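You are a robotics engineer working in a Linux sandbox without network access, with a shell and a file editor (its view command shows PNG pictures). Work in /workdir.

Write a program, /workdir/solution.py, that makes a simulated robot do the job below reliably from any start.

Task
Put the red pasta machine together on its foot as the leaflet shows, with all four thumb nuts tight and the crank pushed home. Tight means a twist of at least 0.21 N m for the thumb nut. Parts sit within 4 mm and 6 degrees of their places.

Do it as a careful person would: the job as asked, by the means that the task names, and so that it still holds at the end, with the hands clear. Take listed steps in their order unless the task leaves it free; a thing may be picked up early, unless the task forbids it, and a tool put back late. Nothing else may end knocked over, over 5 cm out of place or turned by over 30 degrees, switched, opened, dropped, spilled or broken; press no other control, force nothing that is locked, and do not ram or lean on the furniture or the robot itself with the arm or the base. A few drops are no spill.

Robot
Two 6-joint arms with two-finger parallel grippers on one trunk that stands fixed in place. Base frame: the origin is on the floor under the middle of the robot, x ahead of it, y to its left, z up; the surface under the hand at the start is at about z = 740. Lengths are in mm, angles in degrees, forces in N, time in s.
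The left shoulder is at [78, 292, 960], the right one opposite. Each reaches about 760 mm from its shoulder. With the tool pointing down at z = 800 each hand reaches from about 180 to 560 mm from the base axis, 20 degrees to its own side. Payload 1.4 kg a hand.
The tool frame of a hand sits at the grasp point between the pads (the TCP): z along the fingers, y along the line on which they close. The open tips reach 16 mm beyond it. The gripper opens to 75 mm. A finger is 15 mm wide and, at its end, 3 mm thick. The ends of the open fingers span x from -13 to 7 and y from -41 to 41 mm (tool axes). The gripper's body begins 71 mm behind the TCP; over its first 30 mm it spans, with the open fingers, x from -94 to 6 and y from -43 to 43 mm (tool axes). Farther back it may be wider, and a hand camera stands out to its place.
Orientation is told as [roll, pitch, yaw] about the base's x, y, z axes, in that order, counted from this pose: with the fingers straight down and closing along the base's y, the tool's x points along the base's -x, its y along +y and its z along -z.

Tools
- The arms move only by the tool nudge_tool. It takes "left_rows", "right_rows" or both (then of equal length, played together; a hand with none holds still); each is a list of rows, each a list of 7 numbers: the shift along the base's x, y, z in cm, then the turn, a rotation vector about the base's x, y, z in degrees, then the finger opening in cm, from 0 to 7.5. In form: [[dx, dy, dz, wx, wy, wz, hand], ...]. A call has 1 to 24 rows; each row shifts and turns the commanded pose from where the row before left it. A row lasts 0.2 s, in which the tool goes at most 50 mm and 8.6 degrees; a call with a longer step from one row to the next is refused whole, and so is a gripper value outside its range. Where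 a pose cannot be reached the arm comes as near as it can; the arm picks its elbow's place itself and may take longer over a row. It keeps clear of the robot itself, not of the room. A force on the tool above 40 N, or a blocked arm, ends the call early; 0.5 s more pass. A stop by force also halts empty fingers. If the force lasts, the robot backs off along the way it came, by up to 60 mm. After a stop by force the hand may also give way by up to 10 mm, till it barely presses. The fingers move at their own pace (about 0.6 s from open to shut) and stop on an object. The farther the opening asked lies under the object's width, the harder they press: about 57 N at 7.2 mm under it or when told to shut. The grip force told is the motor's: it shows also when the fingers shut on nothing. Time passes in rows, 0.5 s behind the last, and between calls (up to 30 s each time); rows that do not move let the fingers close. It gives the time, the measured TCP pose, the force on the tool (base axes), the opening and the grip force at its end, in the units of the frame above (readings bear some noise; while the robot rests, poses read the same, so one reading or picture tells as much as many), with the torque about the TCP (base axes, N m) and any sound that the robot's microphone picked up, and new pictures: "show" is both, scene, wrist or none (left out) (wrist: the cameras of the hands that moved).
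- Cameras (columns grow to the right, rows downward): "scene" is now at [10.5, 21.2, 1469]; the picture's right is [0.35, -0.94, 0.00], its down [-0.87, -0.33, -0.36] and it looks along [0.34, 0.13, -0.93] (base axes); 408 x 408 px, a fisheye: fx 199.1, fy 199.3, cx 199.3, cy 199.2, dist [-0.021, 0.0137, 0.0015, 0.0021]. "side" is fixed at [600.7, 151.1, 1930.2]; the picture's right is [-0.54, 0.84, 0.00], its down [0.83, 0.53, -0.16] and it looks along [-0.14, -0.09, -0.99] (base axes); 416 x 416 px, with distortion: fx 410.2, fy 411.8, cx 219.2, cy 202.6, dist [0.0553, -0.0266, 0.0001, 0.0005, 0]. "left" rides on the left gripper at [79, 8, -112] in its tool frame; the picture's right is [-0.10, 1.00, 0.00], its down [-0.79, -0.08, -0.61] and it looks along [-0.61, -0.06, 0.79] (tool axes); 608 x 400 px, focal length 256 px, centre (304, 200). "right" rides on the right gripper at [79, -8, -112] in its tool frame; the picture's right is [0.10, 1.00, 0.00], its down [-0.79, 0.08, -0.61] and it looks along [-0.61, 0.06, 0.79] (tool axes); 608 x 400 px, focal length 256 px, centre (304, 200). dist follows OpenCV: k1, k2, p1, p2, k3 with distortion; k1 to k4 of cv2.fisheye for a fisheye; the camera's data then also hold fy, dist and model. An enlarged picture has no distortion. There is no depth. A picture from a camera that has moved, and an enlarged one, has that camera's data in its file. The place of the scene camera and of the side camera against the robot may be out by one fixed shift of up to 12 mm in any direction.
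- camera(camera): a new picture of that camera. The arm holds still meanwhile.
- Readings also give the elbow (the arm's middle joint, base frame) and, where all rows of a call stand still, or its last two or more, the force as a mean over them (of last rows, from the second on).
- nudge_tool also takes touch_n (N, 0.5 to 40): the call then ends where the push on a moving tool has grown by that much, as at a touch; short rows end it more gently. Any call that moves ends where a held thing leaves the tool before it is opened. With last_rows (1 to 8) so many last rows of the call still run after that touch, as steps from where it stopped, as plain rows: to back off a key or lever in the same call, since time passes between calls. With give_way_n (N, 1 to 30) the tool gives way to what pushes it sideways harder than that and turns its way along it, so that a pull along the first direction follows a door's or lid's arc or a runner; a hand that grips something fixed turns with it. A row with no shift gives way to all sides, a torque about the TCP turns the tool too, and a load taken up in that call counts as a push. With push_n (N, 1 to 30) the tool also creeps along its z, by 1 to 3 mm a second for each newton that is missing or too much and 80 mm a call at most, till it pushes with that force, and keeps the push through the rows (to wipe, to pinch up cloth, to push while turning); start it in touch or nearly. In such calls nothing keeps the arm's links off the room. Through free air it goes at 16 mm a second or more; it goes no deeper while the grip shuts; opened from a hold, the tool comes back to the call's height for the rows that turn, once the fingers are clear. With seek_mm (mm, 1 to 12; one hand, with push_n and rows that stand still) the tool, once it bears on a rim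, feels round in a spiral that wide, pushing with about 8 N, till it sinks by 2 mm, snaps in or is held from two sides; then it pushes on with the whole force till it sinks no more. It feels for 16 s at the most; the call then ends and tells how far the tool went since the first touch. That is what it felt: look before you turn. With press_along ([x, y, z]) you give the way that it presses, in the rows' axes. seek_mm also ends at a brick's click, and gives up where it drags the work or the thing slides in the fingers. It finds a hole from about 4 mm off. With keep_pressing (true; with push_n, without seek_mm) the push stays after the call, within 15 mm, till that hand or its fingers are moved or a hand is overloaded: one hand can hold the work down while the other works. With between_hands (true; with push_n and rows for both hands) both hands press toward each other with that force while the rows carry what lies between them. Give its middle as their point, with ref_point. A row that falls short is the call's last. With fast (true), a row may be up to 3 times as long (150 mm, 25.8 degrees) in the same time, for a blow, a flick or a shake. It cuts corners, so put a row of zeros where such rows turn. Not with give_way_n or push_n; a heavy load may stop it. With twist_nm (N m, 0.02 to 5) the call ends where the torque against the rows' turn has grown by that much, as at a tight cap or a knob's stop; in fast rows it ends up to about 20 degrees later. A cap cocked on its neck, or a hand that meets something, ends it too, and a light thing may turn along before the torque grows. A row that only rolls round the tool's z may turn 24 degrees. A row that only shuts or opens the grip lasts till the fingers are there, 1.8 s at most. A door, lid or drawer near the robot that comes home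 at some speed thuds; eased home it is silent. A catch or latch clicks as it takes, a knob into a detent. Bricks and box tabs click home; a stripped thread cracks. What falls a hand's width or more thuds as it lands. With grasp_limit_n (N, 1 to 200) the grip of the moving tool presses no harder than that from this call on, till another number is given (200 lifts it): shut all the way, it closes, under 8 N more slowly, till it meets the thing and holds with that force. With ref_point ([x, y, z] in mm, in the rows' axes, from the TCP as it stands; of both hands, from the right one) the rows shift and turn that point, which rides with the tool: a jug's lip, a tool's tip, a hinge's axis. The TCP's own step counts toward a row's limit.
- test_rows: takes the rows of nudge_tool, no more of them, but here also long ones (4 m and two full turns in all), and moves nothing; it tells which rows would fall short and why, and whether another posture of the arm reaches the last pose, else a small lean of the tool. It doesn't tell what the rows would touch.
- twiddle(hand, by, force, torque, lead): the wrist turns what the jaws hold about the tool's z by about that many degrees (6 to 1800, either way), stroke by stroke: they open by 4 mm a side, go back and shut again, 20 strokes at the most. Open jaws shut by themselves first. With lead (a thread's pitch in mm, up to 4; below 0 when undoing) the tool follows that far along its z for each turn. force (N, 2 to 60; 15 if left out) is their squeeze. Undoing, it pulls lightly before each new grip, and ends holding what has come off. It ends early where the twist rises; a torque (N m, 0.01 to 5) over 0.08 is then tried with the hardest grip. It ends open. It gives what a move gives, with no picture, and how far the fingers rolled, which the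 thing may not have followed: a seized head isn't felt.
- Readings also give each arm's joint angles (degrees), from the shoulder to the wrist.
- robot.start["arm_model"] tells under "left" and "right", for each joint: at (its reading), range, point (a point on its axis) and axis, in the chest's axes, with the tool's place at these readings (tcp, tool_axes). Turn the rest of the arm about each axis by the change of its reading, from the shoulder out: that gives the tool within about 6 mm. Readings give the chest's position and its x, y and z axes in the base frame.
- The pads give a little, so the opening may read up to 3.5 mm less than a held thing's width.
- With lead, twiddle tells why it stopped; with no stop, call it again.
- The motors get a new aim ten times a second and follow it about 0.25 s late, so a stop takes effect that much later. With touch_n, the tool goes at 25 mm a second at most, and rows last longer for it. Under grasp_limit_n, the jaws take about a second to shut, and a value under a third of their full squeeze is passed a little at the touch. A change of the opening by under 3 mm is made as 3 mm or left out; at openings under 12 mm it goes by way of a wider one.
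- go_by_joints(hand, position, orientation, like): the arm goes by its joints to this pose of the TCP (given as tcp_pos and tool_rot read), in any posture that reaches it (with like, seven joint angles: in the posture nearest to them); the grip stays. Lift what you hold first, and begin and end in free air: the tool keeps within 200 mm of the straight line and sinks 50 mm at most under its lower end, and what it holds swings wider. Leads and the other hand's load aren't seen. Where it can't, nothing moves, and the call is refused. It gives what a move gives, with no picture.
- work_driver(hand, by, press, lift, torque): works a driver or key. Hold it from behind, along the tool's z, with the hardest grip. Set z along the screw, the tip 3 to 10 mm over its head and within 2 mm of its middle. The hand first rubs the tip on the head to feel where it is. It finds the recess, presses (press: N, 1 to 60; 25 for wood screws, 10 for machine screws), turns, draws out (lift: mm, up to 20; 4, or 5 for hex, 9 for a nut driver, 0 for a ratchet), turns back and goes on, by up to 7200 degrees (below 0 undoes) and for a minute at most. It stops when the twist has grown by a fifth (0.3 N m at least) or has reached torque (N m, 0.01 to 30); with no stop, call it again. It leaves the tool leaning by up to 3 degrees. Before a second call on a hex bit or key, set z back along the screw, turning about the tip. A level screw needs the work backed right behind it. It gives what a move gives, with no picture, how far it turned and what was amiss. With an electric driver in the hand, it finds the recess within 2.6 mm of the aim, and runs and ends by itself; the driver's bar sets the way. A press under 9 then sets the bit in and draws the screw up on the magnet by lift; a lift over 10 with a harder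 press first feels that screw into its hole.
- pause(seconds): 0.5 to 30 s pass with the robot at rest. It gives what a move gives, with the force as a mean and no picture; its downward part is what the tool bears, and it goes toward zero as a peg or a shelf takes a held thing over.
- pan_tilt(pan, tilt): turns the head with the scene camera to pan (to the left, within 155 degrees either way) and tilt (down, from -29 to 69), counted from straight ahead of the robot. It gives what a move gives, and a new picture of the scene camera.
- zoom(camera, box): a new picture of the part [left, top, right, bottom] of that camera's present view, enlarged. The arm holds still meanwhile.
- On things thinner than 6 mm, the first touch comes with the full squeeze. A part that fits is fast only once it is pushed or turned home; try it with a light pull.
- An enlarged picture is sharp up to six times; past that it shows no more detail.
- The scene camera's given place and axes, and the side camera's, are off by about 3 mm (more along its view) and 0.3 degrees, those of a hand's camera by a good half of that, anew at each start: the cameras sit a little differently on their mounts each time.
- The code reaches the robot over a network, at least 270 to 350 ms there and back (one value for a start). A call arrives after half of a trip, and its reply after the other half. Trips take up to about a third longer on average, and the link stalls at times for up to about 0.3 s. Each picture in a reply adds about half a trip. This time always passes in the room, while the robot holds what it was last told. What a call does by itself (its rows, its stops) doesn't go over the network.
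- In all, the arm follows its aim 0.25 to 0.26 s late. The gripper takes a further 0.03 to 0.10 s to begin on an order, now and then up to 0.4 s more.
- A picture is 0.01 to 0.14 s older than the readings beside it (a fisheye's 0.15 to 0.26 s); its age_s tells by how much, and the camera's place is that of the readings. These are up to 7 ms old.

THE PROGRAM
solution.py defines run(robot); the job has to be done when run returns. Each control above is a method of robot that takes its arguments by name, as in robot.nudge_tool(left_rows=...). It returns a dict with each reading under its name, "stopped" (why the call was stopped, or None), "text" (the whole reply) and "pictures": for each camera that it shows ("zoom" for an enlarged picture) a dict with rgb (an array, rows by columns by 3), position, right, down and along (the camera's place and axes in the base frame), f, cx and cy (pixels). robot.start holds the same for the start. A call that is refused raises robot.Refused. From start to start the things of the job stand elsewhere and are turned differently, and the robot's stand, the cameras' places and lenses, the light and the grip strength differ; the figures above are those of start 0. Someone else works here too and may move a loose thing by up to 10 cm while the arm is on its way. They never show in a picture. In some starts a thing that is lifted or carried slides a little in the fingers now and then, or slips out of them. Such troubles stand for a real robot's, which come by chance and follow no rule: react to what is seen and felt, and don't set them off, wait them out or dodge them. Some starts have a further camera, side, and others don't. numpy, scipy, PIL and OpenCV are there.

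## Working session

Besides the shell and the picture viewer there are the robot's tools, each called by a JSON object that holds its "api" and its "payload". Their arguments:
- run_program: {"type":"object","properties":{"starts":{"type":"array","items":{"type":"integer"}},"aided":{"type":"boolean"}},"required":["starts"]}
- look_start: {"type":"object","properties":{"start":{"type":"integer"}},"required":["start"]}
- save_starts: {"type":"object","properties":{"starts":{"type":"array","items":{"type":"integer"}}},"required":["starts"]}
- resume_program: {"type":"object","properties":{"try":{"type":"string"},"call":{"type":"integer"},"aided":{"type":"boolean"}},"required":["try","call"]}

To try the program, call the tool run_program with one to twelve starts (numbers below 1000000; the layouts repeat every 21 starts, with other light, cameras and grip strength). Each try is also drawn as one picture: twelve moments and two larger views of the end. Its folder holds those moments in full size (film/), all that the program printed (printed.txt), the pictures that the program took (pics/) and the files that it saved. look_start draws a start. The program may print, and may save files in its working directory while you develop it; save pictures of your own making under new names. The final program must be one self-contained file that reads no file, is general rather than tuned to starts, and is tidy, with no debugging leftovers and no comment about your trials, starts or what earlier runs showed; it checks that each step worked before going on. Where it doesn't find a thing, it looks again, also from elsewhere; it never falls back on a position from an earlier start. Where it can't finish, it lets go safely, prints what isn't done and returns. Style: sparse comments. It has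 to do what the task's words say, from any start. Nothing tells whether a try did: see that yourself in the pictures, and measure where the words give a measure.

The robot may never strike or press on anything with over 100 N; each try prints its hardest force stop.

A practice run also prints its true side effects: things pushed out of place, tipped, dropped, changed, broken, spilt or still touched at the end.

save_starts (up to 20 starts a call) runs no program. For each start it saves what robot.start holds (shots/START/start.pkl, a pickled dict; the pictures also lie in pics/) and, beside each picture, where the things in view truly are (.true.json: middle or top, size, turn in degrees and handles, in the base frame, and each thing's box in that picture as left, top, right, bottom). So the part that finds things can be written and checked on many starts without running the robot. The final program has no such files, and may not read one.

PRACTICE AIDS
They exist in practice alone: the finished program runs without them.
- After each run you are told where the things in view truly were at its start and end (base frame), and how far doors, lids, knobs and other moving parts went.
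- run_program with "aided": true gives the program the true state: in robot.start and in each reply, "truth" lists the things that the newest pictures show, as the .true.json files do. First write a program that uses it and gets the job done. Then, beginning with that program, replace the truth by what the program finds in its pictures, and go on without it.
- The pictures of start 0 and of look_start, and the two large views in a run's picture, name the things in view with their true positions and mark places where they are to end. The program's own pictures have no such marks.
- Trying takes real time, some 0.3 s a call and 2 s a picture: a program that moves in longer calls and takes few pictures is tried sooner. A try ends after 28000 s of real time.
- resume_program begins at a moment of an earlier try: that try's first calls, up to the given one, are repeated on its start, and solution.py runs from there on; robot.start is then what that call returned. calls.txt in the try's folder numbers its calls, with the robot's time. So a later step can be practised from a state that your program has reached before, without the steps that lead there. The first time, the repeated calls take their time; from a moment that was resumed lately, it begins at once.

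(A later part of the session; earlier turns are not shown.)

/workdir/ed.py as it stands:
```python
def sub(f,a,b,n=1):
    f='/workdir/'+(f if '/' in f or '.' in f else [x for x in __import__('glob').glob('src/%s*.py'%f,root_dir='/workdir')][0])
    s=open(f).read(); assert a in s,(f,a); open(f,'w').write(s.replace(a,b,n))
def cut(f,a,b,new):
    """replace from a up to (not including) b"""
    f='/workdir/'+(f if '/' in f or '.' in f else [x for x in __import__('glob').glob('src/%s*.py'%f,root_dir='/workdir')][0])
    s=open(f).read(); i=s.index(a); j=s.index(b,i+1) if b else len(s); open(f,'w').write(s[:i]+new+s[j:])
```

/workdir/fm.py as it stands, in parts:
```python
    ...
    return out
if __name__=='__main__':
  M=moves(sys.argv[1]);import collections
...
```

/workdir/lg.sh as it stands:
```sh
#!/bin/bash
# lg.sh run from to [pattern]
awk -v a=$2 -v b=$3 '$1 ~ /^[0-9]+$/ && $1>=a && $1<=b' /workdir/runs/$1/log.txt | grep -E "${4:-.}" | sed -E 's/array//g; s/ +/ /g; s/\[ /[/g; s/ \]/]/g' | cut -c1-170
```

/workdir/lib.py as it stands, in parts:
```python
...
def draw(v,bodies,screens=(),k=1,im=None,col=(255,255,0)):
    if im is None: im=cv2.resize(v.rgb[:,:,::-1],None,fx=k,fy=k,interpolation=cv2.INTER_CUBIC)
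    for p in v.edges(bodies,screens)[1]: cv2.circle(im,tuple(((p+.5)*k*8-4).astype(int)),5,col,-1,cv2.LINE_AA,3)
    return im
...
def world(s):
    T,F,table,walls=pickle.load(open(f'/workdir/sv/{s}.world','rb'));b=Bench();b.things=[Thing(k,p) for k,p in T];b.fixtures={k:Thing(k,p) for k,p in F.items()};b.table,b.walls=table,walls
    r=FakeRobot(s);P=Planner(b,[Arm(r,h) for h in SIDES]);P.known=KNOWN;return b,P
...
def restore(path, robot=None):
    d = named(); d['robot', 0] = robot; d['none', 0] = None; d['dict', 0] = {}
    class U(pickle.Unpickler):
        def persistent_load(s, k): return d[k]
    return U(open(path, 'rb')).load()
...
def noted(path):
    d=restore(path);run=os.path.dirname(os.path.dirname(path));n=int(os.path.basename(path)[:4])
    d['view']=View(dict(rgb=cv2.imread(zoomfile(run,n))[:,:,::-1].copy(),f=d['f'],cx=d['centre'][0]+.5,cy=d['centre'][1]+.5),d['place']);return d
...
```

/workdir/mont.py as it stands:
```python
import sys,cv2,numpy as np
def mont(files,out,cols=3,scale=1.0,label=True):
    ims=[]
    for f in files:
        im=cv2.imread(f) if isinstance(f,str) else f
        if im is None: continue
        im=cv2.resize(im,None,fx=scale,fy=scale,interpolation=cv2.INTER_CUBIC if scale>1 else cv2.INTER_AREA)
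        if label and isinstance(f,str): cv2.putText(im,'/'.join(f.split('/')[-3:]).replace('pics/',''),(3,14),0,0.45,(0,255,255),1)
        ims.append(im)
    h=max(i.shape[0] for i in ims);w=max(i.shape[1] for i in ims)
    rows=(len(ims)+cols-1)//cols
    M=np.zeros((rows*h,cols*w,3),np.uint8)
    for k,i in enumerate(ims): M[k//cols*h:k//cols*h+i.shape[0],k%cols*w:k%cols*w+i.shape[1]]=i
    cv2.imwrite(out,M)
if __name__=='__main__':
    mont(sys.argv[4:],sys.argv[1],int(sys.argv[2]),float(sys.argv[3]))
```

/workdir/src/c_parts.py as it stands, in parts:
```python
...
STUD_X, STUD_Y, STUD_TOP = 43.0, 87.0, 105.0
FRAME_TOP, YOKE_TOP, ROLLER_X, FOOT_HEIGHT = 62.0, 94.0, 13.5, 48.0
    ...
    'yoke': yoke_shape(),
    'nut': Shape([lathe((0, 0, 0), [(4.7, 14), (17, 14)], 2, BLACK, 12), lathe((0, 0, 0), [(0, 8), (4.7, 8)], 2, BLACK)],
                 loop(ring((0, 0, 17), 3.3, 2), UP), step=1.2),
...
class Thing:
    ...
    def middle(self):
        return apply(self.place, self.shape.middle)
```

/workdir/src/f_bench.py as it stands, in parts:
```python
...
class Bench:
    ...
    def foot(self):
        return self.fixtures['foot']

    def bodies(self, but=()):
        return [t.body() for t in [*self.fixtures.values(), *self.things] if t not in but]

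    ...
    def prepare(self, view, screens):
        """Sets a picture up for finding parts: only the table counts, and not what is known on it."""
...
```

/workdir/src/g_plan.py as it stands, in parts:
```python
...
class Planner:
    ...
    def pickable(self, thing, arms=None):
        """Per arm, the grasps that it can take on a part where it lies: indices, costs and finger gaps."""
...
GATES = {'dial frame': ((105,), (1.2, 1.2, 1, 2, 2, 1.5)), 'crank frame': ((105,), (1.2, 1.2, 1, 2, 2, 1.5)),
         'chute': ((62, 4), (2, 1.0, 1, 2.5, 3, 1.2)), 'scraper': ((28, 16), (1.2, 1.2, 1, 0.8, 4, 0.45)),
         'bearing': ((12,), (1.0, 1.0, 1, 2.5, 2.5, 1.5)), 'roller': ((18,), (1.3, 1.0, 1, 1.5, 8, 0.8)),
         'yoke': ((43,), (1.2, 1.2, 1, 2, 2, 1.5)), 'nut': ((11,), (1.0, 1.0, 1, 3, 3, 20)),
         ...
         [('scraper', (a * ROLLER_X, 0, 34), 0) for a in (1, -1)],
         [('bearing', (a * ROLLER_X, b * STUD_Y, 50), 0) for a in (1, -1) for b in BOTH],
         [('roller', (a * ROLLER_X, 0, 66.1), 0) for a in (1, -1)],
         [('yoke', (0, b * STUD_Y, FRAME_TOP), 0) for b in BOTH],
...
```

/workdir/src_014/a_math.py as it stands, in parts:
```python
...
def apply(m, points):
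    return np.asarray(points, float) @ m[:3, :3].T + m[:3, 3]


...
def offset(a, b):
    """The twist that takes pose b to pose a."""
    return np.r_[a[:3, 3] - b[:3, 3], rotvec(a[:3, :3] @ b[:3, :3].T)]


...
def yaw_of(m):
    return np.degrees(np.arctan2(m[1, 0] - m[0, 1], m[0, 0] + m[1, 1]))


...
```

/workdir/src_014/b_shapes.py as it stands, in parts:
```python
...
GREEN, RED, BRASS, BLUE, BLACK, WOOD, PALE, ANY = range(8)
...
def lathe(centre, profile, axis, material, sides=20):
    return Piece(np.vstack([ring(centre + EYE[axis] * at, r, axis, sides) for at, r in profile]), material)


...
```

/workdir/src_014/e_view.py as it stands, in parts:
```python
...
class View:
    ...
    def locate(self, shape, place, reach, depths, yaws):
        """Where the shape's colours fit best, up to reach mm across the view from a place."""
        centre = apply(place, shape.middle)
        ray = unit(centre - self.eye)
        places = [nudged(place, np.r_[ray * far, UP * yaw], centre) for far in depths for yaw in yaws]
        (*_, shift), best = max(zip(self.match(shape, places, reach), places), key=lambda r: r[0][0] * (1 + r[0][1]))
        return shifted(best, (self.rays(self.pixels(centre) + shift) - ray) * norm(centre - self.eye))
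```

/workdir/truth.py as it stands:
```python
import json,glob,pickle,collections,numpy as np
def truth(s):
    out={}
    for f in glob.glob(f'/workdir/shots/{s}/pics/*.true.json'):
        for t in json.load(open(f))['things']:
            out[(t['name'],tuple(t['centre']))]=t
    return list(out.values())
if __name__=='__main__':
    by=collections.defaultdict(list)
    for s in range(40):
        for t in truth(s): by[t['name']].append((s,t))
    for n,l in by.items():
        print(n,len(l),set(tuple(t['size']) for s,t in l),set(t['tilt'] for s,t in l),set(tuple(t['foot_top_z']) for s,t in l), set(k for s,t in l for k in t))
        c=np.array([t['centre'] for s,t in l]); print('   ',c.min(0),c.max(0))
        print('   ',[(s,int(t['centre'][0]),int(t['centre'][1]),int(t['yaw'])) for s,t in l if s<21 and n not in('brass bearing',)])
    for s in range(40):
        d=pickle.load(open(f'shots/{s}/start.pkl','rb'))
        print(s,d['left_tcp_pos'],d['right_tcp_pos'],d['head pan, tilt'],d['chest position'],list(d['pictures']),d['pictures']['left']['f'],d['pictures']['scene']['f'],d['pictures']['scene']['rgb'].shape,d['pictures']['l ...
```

View /workdir/v/a.png

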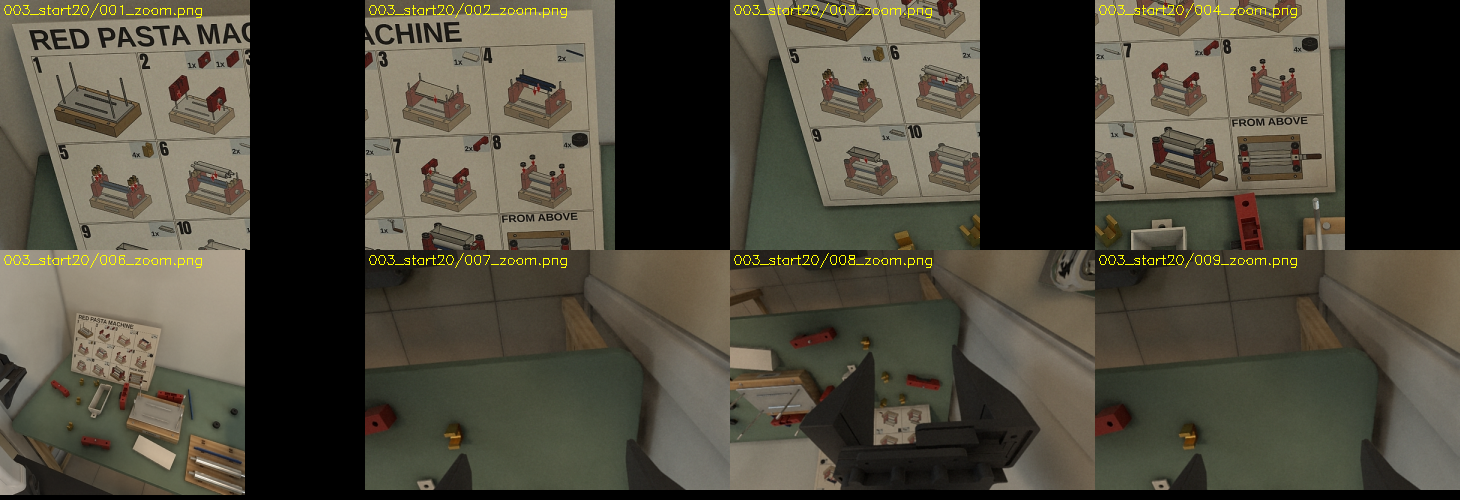

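```bash
cd /workdir && python -c "
import cv2,numpy as np
a=cv2.imread('runs/003_start20/pics/004_zoom.png')[170:340,0:380]
b=cv2.imread('runs/003_start20/pics/003_zoom.png')[190:360,130:416]
cv2.imwrite('v/a.png',cv2.resize(np.hstack([b,a]),None,fx=2.4,fy=2.4,interpolation=cv2.INTER_CUBIC))
"; ./lg.sh 015_start20 60 200 | tail -60 | cut -c1-150
```

```text
 135 254 nut [0.27 -1.03 -0.01 0.62 0.48 -6.83] q 0.24 n 451
 135 254 true {'centre': [500.0, 245.0, 753.0], 'yaw': 33.0, 'tilt': 90}
 135 254 NUT [0.21 -0.93 9.77 0.62 0.48 -6.83]
 136 257 back [6.4 -3.01 0.3 0.27 -0.67 -0.64]
 138 261 stroke 7 width 0.0 turned 82.9 total 661 lag [-3.38 6.42 -4.91 0.45 0.41 1.07] [-2.2 -5.1 -0.4] [0.04 -0.01 0.03]
 140 265 back [3.15 -2.63 -1.88 -0.18 -0. -1.01]
 142 269 stroke 8 width 0.0 turned 82.1 total 743 lag [-5.36 5.84 -6.25 0.03 0.45 1.6] [-2.6 -4.7 -1.3] [0.09 -0.02 0.03]
 144 270 anchor [4.93 -0.58 -0.2 0.16 -0.23 0.71] q 0.72 n 893
 144 270 nut [0.5 0.86 -0.06 -1.63 -0.65 -2.72] q 0.27 n 426
 144 270 true {'centre': [500.0, 245.0, 753.0], 'yaw': 33.0, 'tilt': 90}
 144 270 NUT [0.59 0.62 9.72 -1.63 -0.65 -2.72]
 145 273 back [6.42 -2.95 -1.28 0.32 -0.63 -0.58]
 147 277 stroke 9 width 0.0 turned 82.8 total 826 lag [-3.12 6.61 -5.35 0.65 0.3 1.19] [-2. -4.6 -0.7] [0.07 -0.03 0.11]
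 149 281 back [1.57 -2.82 -3.51 0.07 0.05 -0.67]
 151 285 stroke 10 width 0.0 turned 82.7 total 909 lag [-3.1 6.22 -4.43 0.65 0.3 1.29] [-2.3 -4.4 -1.3] [0.03 -0.01 0.07]
 153 286 anchor [-2.56 -1.31 0.95 -0.47 0.45 0.09] q 0.78 n 1198
 153 286 nut [-0.6 0.31 0.67 1.44 -1.91 6.32] q 0.21 n 711
 153 286 true {'centre': [500.0, 245.0, 753.0], 'yaw': 33.0, 'tilt': 90}
 153 286 NUT [-0.33 0.54 10.42 1.44 -1.91 6.32]
 154 289 back [0.22 -2.96 -1.97 -0.31 0.12 -0.91]
 156 293 stroke 11 width 0.0 turned 82.7 total 991 lag [-2.93 6.42 -4.51 0.62 0.28 1.18] [-2.5 -4.6 -0.4] [0.02 -0.01 0.06]
 158 296 back [3.3 -2.14 -1.66 -0.15 -0.02 -0.96]
 160 300 stroke 12 width 0.0 turned 82.1 total 1073 lag [-3.71 6.24 -5.06 0.68 0.28 1.56] [-2. -4.5 -1.7] [0.07 0.01 0.07]
 162 302 anchor [-0.99 -1.31 1.37 -0.64 -0.01 0.18] q 0.71 n 1210
 162 302 nut [0.29 0.5 -0.19 0.1 -2.87 -0.62] q 0.18 n 681
 162 302 true {'centre': [500.0, 245.0, 753.0], 'yaw': 33.0, 'tilt': 90}
 162 302 NUT [0.72 0.51 9.9 0.1 -2.87 -0.62]
 163 304 back [1.05 -3.31 -3.8 -0.19 0.13 -0.62]
 165 308 stroke 13 width 0.0 turned 82.7 total 1156 lag [-3.12 6.34 -5. 0.63 0.47 1.29] [-2.4 -5.3 -1.6] [0.08 0.01 0.06]
 167 312 back [2.29 -3.85 -3.6 -0.02 0.03 -0.9]
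 169 316 stroke 14 width 0.0 turned 82.4 total 1239 lag [-2.51 6.25 -4.46 0.9 0.15 1.39] [-2.1 -3.7 -1.3] [0.04 -0.01 0.09]
 171 317 anchor [-1.24 -1.28 1.43 -0.62 0.25 0.15] q 0.72 n 1214
 171 317 nut [-0.5 0.3 -0.11 1.42 -0.51 -3.68] q 0.22 n 606
 171 317 true {'centre': [500.0, 245.0, 753.0], 'yaw': 33.0, 'tilt': 90}
 171 317 NUT [-0.41 0.51 9.89 1.42 -0.51 -3.68]
 172 320 back [1.26 -3.82 -3.88 -0.19 0.13 -0.75]
 174 324 stroke 15 width 0.0 turned 83.0 total 1322 lag [-2.77 6.44 -5.7 0.85 0.43 0.91] [-2.4 -4. -1.7] [0.08 -0.02 0.04]
 176 328 back [1.6 -3.04 -3.23 -0.09 0.17 -0.76]
 178 332 stroke 16 width 0.0 turned 82.4 total 1404 lag [-2.72 6.26 -4.84 0.96 0.42 1.47] [-3.2 -5.4 -0.5] [0.05 0.03 0.05]
 180 333 anchor [0.05 -1.17 0.83 -0.41 0.03 0.15] q 0.68 n 1197
 180 333 nut [-0.33 0.92 -0.06 -0.76 -0.77 -7.55] q 0.19 n 582
 180 333 true {'centre': [500.0, 245.0, 753.0], 'yaw': 33.0, 'tilt': 90}
 180 333 NUT [-0.23 0.8 9.88 -0.76 -0.77 -7.55]
 181 336 back [0.55 -4.06 -3.31 -0.21 0.02 -0.21]
 183 340 stroke 17 width 0.0 turned 82.6 total 1487 lag [-2.11 6.58 -4.44 0.74 0.23 1.34] [-2.3 -5.7 -1.1] [0.05 -0.02 0.03]
 185 344 back [3.32 -3.56 -3.04 -0.07 0.23 -0.78]
 187 347 stroke 18 width 0.0 turned 82.5 total 1569 lag [-2.41 6.69 -5.12 0.98 0.21 1.36] [-2.7 -4.7 -1.3] [0.05 -0.03 0.08]
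 189 349 anchor [2.42 -0.43 -0.72 0.46 -0.54 -0.27] q 0.77 n 1184
 189 349 nut [-0.04 0.86 0.57 0.2 -0.63 -8.37] q 0.22 n 663
 189 349 true {'centre': [500.0, 245.0, 753.0], 'yaw': 33.0, 'tilt': 90}
 189 349 NUT [0.06 0.88 10.48 0.2 -0.63 -8.37]
 190 352 back [5.36 -3.8 -3.31 0.06 -0.14 -1.12]
 192 356 stroke 19 width 0.0 turned 82.0 total 1651 lag [-7.85 2.26 -7.43 -0.67 1.06 1.44] [-3.5 -5.3 0.] [0.07 0. 0.04]
 194 359 back [3.41 -3.37 -2.37 0.05 -0.21 -1.12]
 196 363 stroke 20 width 0.0 turned 82.5 total 1734 lag [-2.82 6.37 -4.69 0.91 0.34 1.21] [-3.4 -4.4 -0.3] [0.02 -0.02 0.04]
 198 364 anchor [-0.5 -1.22 0.75 -0.51 0.2 0.14] q 0.68 n 1209
 198 364 nut [-0.26 0.13 -0.55 0.78 1.84 -2.89] q 0.17 n 600
 198 364 true {'centre': [500.0, 245.0, 753.0], 'yaw': 33.0, 'tilt': 90}
 198 364 NUT [-0.52 0.25 9.65 0.78 1.84 -2.89]
 199 367 back [2.89 -4.53 -3.12 -0.31 -0.01 -0.78]
```

View /workdir/v/a.png

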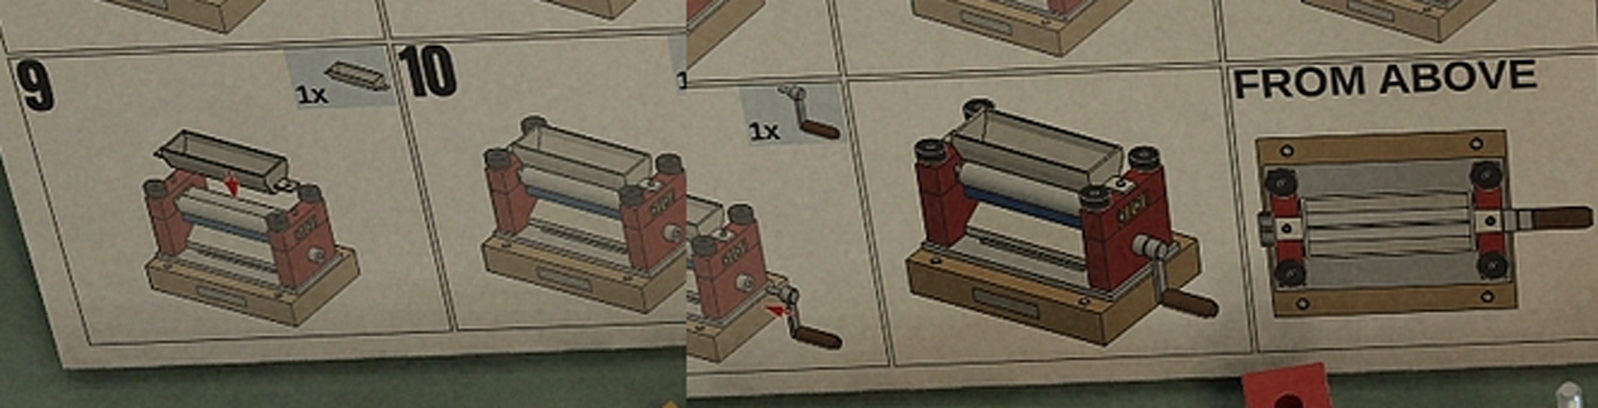

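```bash
cd /workdir && cat t_plan.py; python - <<'E'
from ed import *
sub('g_','(a * ROLLER_X, b * STUD_Y, 50)','(a * ROLLER_X, b * STUD_Y, 52)')
sub('g_','(a * ROLLER_X, 0, 66.1)','(a * ROLLER_X, 0, 68.1)')
sub('g_',"'bearing': ((12,)","'bearing': ((10,)")
sub('g_',"'scraper': ((28, 16)","'scraper': ((28, 18)")
sub('g_',"'roller': ((18,)","'roller': ((18, 6.4)")
sub('c_',"lathe((0, 0, 0), [(0, 8), (4.7, 8)], 2, BLACK)]","lathe((0, 0, 0), [(0, 8), (4.7, 8)], 2, BRASS)]")
E
cat > t_reach.py <<'E'
from lib import *
for s in map(int,sys.argv[1:]):
    b,P=world(s); f=b.foot.place
    out=[]
    for t in b.things:
        o=P.pickable(t)
        c=min([v[1][0] for v in o.values()],default=np.inf)
        if c>14: out.append('%s(%d,%d,%d) %.0f'%(t.kind,*t.middle()[:2],yaw_of(t.place),c))
    print(s,'foot %d %d %d'%(*f[:2,3],yaw_of(f)),'|','; '.join(out),flush=True)
E
export OMP_NUM_THREADS=1 OPENBLAS_NUM_THREADS=1; (python t_reach.py $(seq 0 10) > /tmp/a & python t_reach.py $(seq 11 20) > /tmp/b; wait); cat /tmp/a /tmp/b
```

```text
from lib import *
for s in [int(a) for a in sys.argv[1:]] or range(21):
    b,P=world(s);t0=time.time();out=[]
    for step in STEPS:
        for kind,at,yaw in step:
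            if kind=='crank':continue
            goals=goals_for(kind,b.foot.place@pose(rz(yaw),at));tag='';th=None
            for it in range(4):
                ms=[(P.plan(t,goals),t) for t in ([th] if th else b.things) if t.kind==kind and not t.fitted]
                ok=[m for m in ms if m[0]]
                if not ok: th=th or ms[0][1];tag+='!!%s'%th.middle()[:2].round();break
                m,th=min(ok,key=lambda m:m[0].cost)
                tag+='%s%s%d(%d>%d)'%(m.arm.name[0].upper(),'~' if m.rough else '',m.cost,lean(th.place@m.grip),lean(m.target.place@m.grip));th.place=m.target.place;th.moves+=1
                if m.target.final:break
            th.place=b.foot.place@pose(rz(yaw),at);th.fitted=True;out.append(kind[:2]+':'+tag)
    print(s,'%.0fs'%(time.time()-t0),' '.join(out),flush=True)
0 foot 519 97 0 | nut(716,-152,0) inf; nut(637,73,0) inf
1 foot 519 1 0 | 
2 foot 513 -97 0 | nut(775,-307,2) inf
3 foot 512 -4 0 | bearing(715,469,141) inf; nut(733,-496,-2) inf
4 foot 509 -2 0 | 
5 foot 510 0 0 | dial frame(718,-43,-31) inf; scraper(742,-165,41) inf; nut(749,-383,1) inf
6 foot 507 -43 0 | yoke(491,490,0) inf; scraper(693,-169,-3) inf
7 foot 518 4 0 | nut(671,-42,-1) inf; nut(747,-37,0) inf
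8 foot 517 6 0 | chute(406,25,178) inf; nut(625,12,0) inf
9 foot 515 -102 0 | scraper(643,-154,16) inf; nut(774,-364,3) inf; nut(756,-451,-1) inf
10 foot 512 -45 0 | chute(674,-144,-147) inf
11 foot 519 2 0 | nut(747,-448,0) inf; nut(717,-181,0) inf
12 foot 523 47 0 | nut(728,-399,0) inf; nut(714,18,0) inf
13 foot 519 98 0 | 
14 foot 514 -107 0 | nut(769,-426,0) inf
15 foot 521 -3 0 | nut(729,-420,0) inf
16 foot 517 41 0 | crank frame(754,-101,-42) inf; nut(619,-41,0) inf
17 foot 518 1 0 | dial frame(722,5,18) 15; scraper(692,-70,80) inf
18 foot 509 1 0 | scraper(732,1,14) inf; nut(730,-496,-3) inf
19 foot 509 -106 0 | bearing(558,426,123) inf; nut(774,-346,2) inf
20 foot 524 50 0 | 
```

```bash
cd /workdir && ./lg.sh 015_start4 100 200 'spot|==|TROUBLE|found|forgot' | head -24; ls runs/015_start4/n | grep spot.jpg | tail -6; python mont.py v/a.png 2 1.0 $(ls runs/015_start4/n/*spot.jpg | tail -4)
```

```text
 100 227 == scraper right from [559.71 -417.13 747.46] to [523.96 -2.29 822.] cost 5.3 final 1 rough 0 gap 9 lean 36 36 pinch [0. 0. 12.] [1. 0. 0.]
 103 238 spot [(([-11.5 , -11.15, -5. , -1.36, -0.43, 3.87]), 'agree -0.01 q 0.36 shown 0.44')]
 103 238 TROUBLE the scraper is gone
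 115 250 found [('scraper', ([559.1 , -415.71, 747.46]))] missing []
 115 250 == scraper right from [559.1 -415.71 747.46] to [523.96 -2.29 822.] cost 5.3 final 1 rough 0 gap 9 lean 36 36 pinch [0. 0. 12.] [1. 0. 0.]
 117 261 spot [(([-0.06, -11.95, -10.77, -4.57, 0.41, 3.87]), 'agree -0.04 q 0.40 shown 0.55')]
 117 261 TROUBLE the scraper is gone
 127 268 found [('scraper', ([559.1 , -415.69, 747.46]))] missing []
 127 268 == scraper right from [559.1 -415.69 747.46] to [523.96 -2.29 822.] cost 5.3 final 1 rough 0 gap 9 lean 36 36 pinch [0. 0. 12.] [1. 0. 0.]
 129 279 spot [(([0.74, -11.12, -13.21, -2.29, -0.01, 4.21]), 'agree 0.08 q 0.36 shown 0.49')]
 129 279 TROUBLE the scraper is gone
 139 285 found [('scraper', ([559.06, -415.71, 747.46]))] missing []
 139 285 == scraper right from [559.06 -415.71 747.46] to [523.96 -2.29 822.] cost 5.3 final 1 rough 0 gap 9 lean 36 36 pinch [0. 0. 12.] [1. 0. 0.]
 141 296 spot [(([8.93, -9.22, -8.04, 5.25, 1.03, 2.84]), 'agree 0.19 q 0.40 shown 0.73')]
 141 296 TROUBLE the scraper is gone
 151 303 found [('scraper', ([559.12, -415.73, 747.47]))] missing []
 151 303 == scraper right from [559.12 -415.73 747.47] to [523.96 -2.29 822.] cost 5.3 final 1 rough 0 gap 9 lean 36 36 pinch [0. 0. 12.] [1. 0. 0.]
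 153 314 spot [(([-1.85, -10.34, -8.73, 1.68, 0.85, 3.6]), 'agree 0.21 q 0.38 shown 0.55')]
 153 314 TROUBLE the scraper is gone
0082_spot.jpg
0103_spot.jpg
0117_spot.jpg
0129_spot.jpg
0141_spot.jpg
0153_spot.jpg
```

View /workdir/v/a.png

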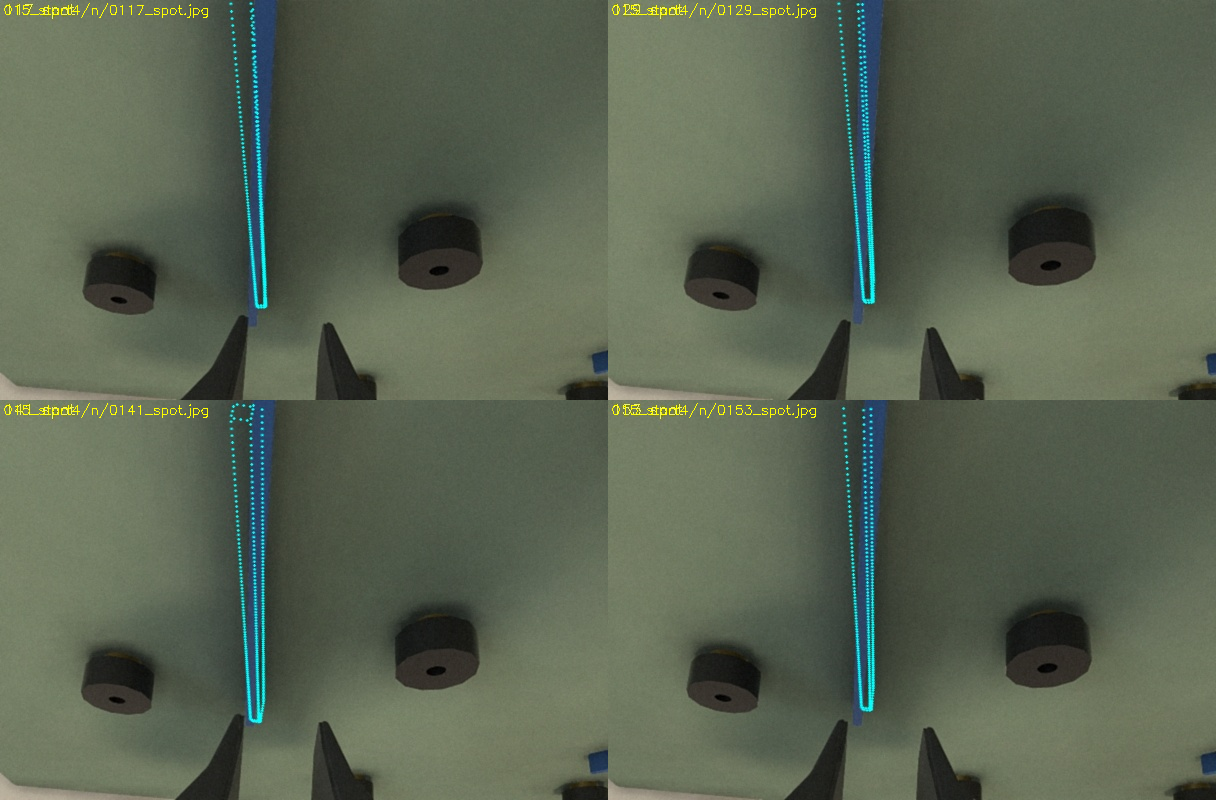

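```bash
cd /workdir && cat > t.py <<'E'
from lib import *
d=noted('runs/015_start4/n/0117_spot.pk'); v=d['view']; job=restore('runs/015_start4/ck_0100.pk'); b=job.bench
b.prepare(v,d['screens']); shape,place=d['bodies'][0]
ims=[draw(v,[(shape,place)],d['screens']), cv2.cvtColor(np.uint8((v.like[BLUE]+1)*127),cv2.COLOR_GRAY2BGR), cv2.cvtColor(v.hidden*255,cv2.COLOR_GRAY2BGR)]
p=v.locate(shape,place,20,(-5,0,5),(-5,0,5)); ims.append(draw(v,[(shape,p)],d['screens'])); print(offset(p,place))
mont(ims,'v/a.png',2,0.8)
print([ (t['name'],t['centre'],t['yaw']) for t in truth(4) if 'scr' in t['name']], yaw_of(place))
E
python t.py
```

```text
[ 0.62 -8.93 -8.71  0.    0.    5.  ]
[('scraper', [588.0, -173.0, 747.0], -29.0), ('scraper', [566.0, -415.0, 747.0], 6.0)] 94.80438350026809
```

View /workdir/v/a.png

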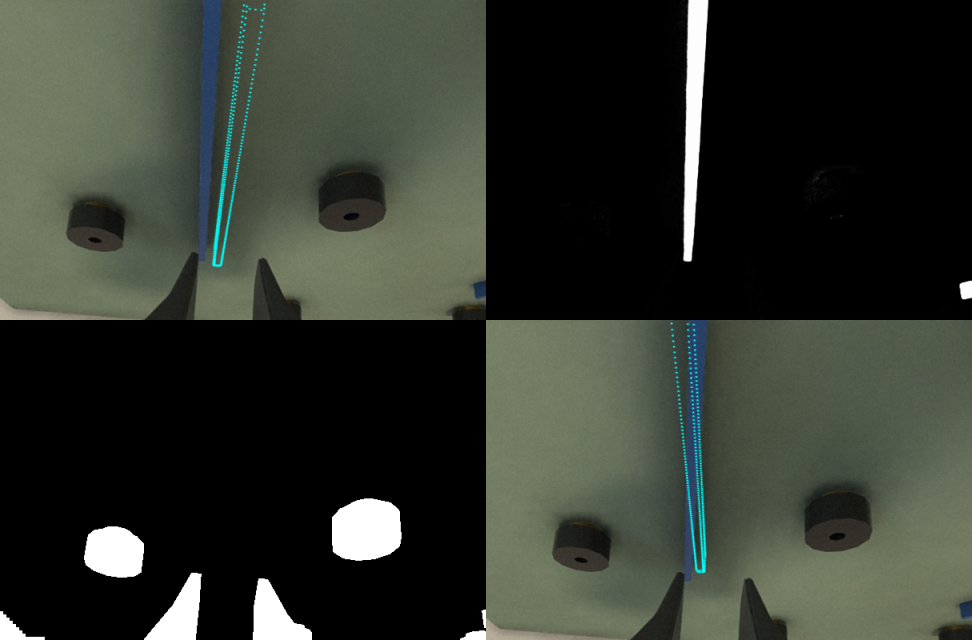

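```bash
cd /workdir && cat > t.py <<'E'
from lib import *
def topdown(b,k=0.55,marks=()):
    im=np.full((int(680*k),int(1300*k),3),40,np.uint8)
    px=lambda p: np.int32(np.c_[(650-p[:,1])*k,(880-p[:,0])*k])
    pl,h=b.table; cv2.fillConvexPoly(im,px(apply(pl,[(h[0],h[1],0),(h[0],-h[1],0),(-h[0],-h[1],0),(-h[0],h[1],0)])),(80,110,80))
    col={RED:(40,40,200),BRASS:(30,190,230),BLUE:(255,90,30),BLACK:(0,0,0),WOOD:(90,140,190),PALE:(210,210,210)}
    for sh,pl in b.bodies():
        for p in sorted(sh.pieces,key=lambda p:apply(pl,p.corners)[:,2].max()): cv2.fillConvexPoly(im,cv2.convexHull(px(apply(pl,p.corners))),col[p.material])
    for s in (1,-1): cv2.circle(im,tuple(px(np.array([[60,300*s]]))[0].tolist()),int(680*k),(150,150,0),1)
    for m in marks: cv2.circle(im,tuple(px(np.array([m]))[0].tolist()),14,(255,0,255),1)
    return im
if __name__=='__main__':
    M={3:[(715,469),(733,-496)],19:[(558,426),(774,-346)],6:[(491,490),(693,-169)],8:[(406,25),(625,12)],10:[(674,-144)],16:[(754,-101),(619,-41)],5:[(718,-43),(742,-165),(749,-383)],17:[(722,5),(692,-70)],18:[(732,1),(730,-496)],9:[(643,-154),(774,-364),(756,-451)],7:[(671,-42),(747,-37)],0:[(716,-152),(637,73)]}
    ims=[]
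    for s,m in M.items():
        im=topdown(world(s)[0],0.42,m);cv2.putText(im,str(s),(3,16),0,0.6,(0,255,255),1);ims.append(im)
    mont(ims,'v/a.png',3,1)
E
python t.py; sed -n '/^def topdown/,/return im/p' t.py >> lib.py
```

```text
(no output)
```

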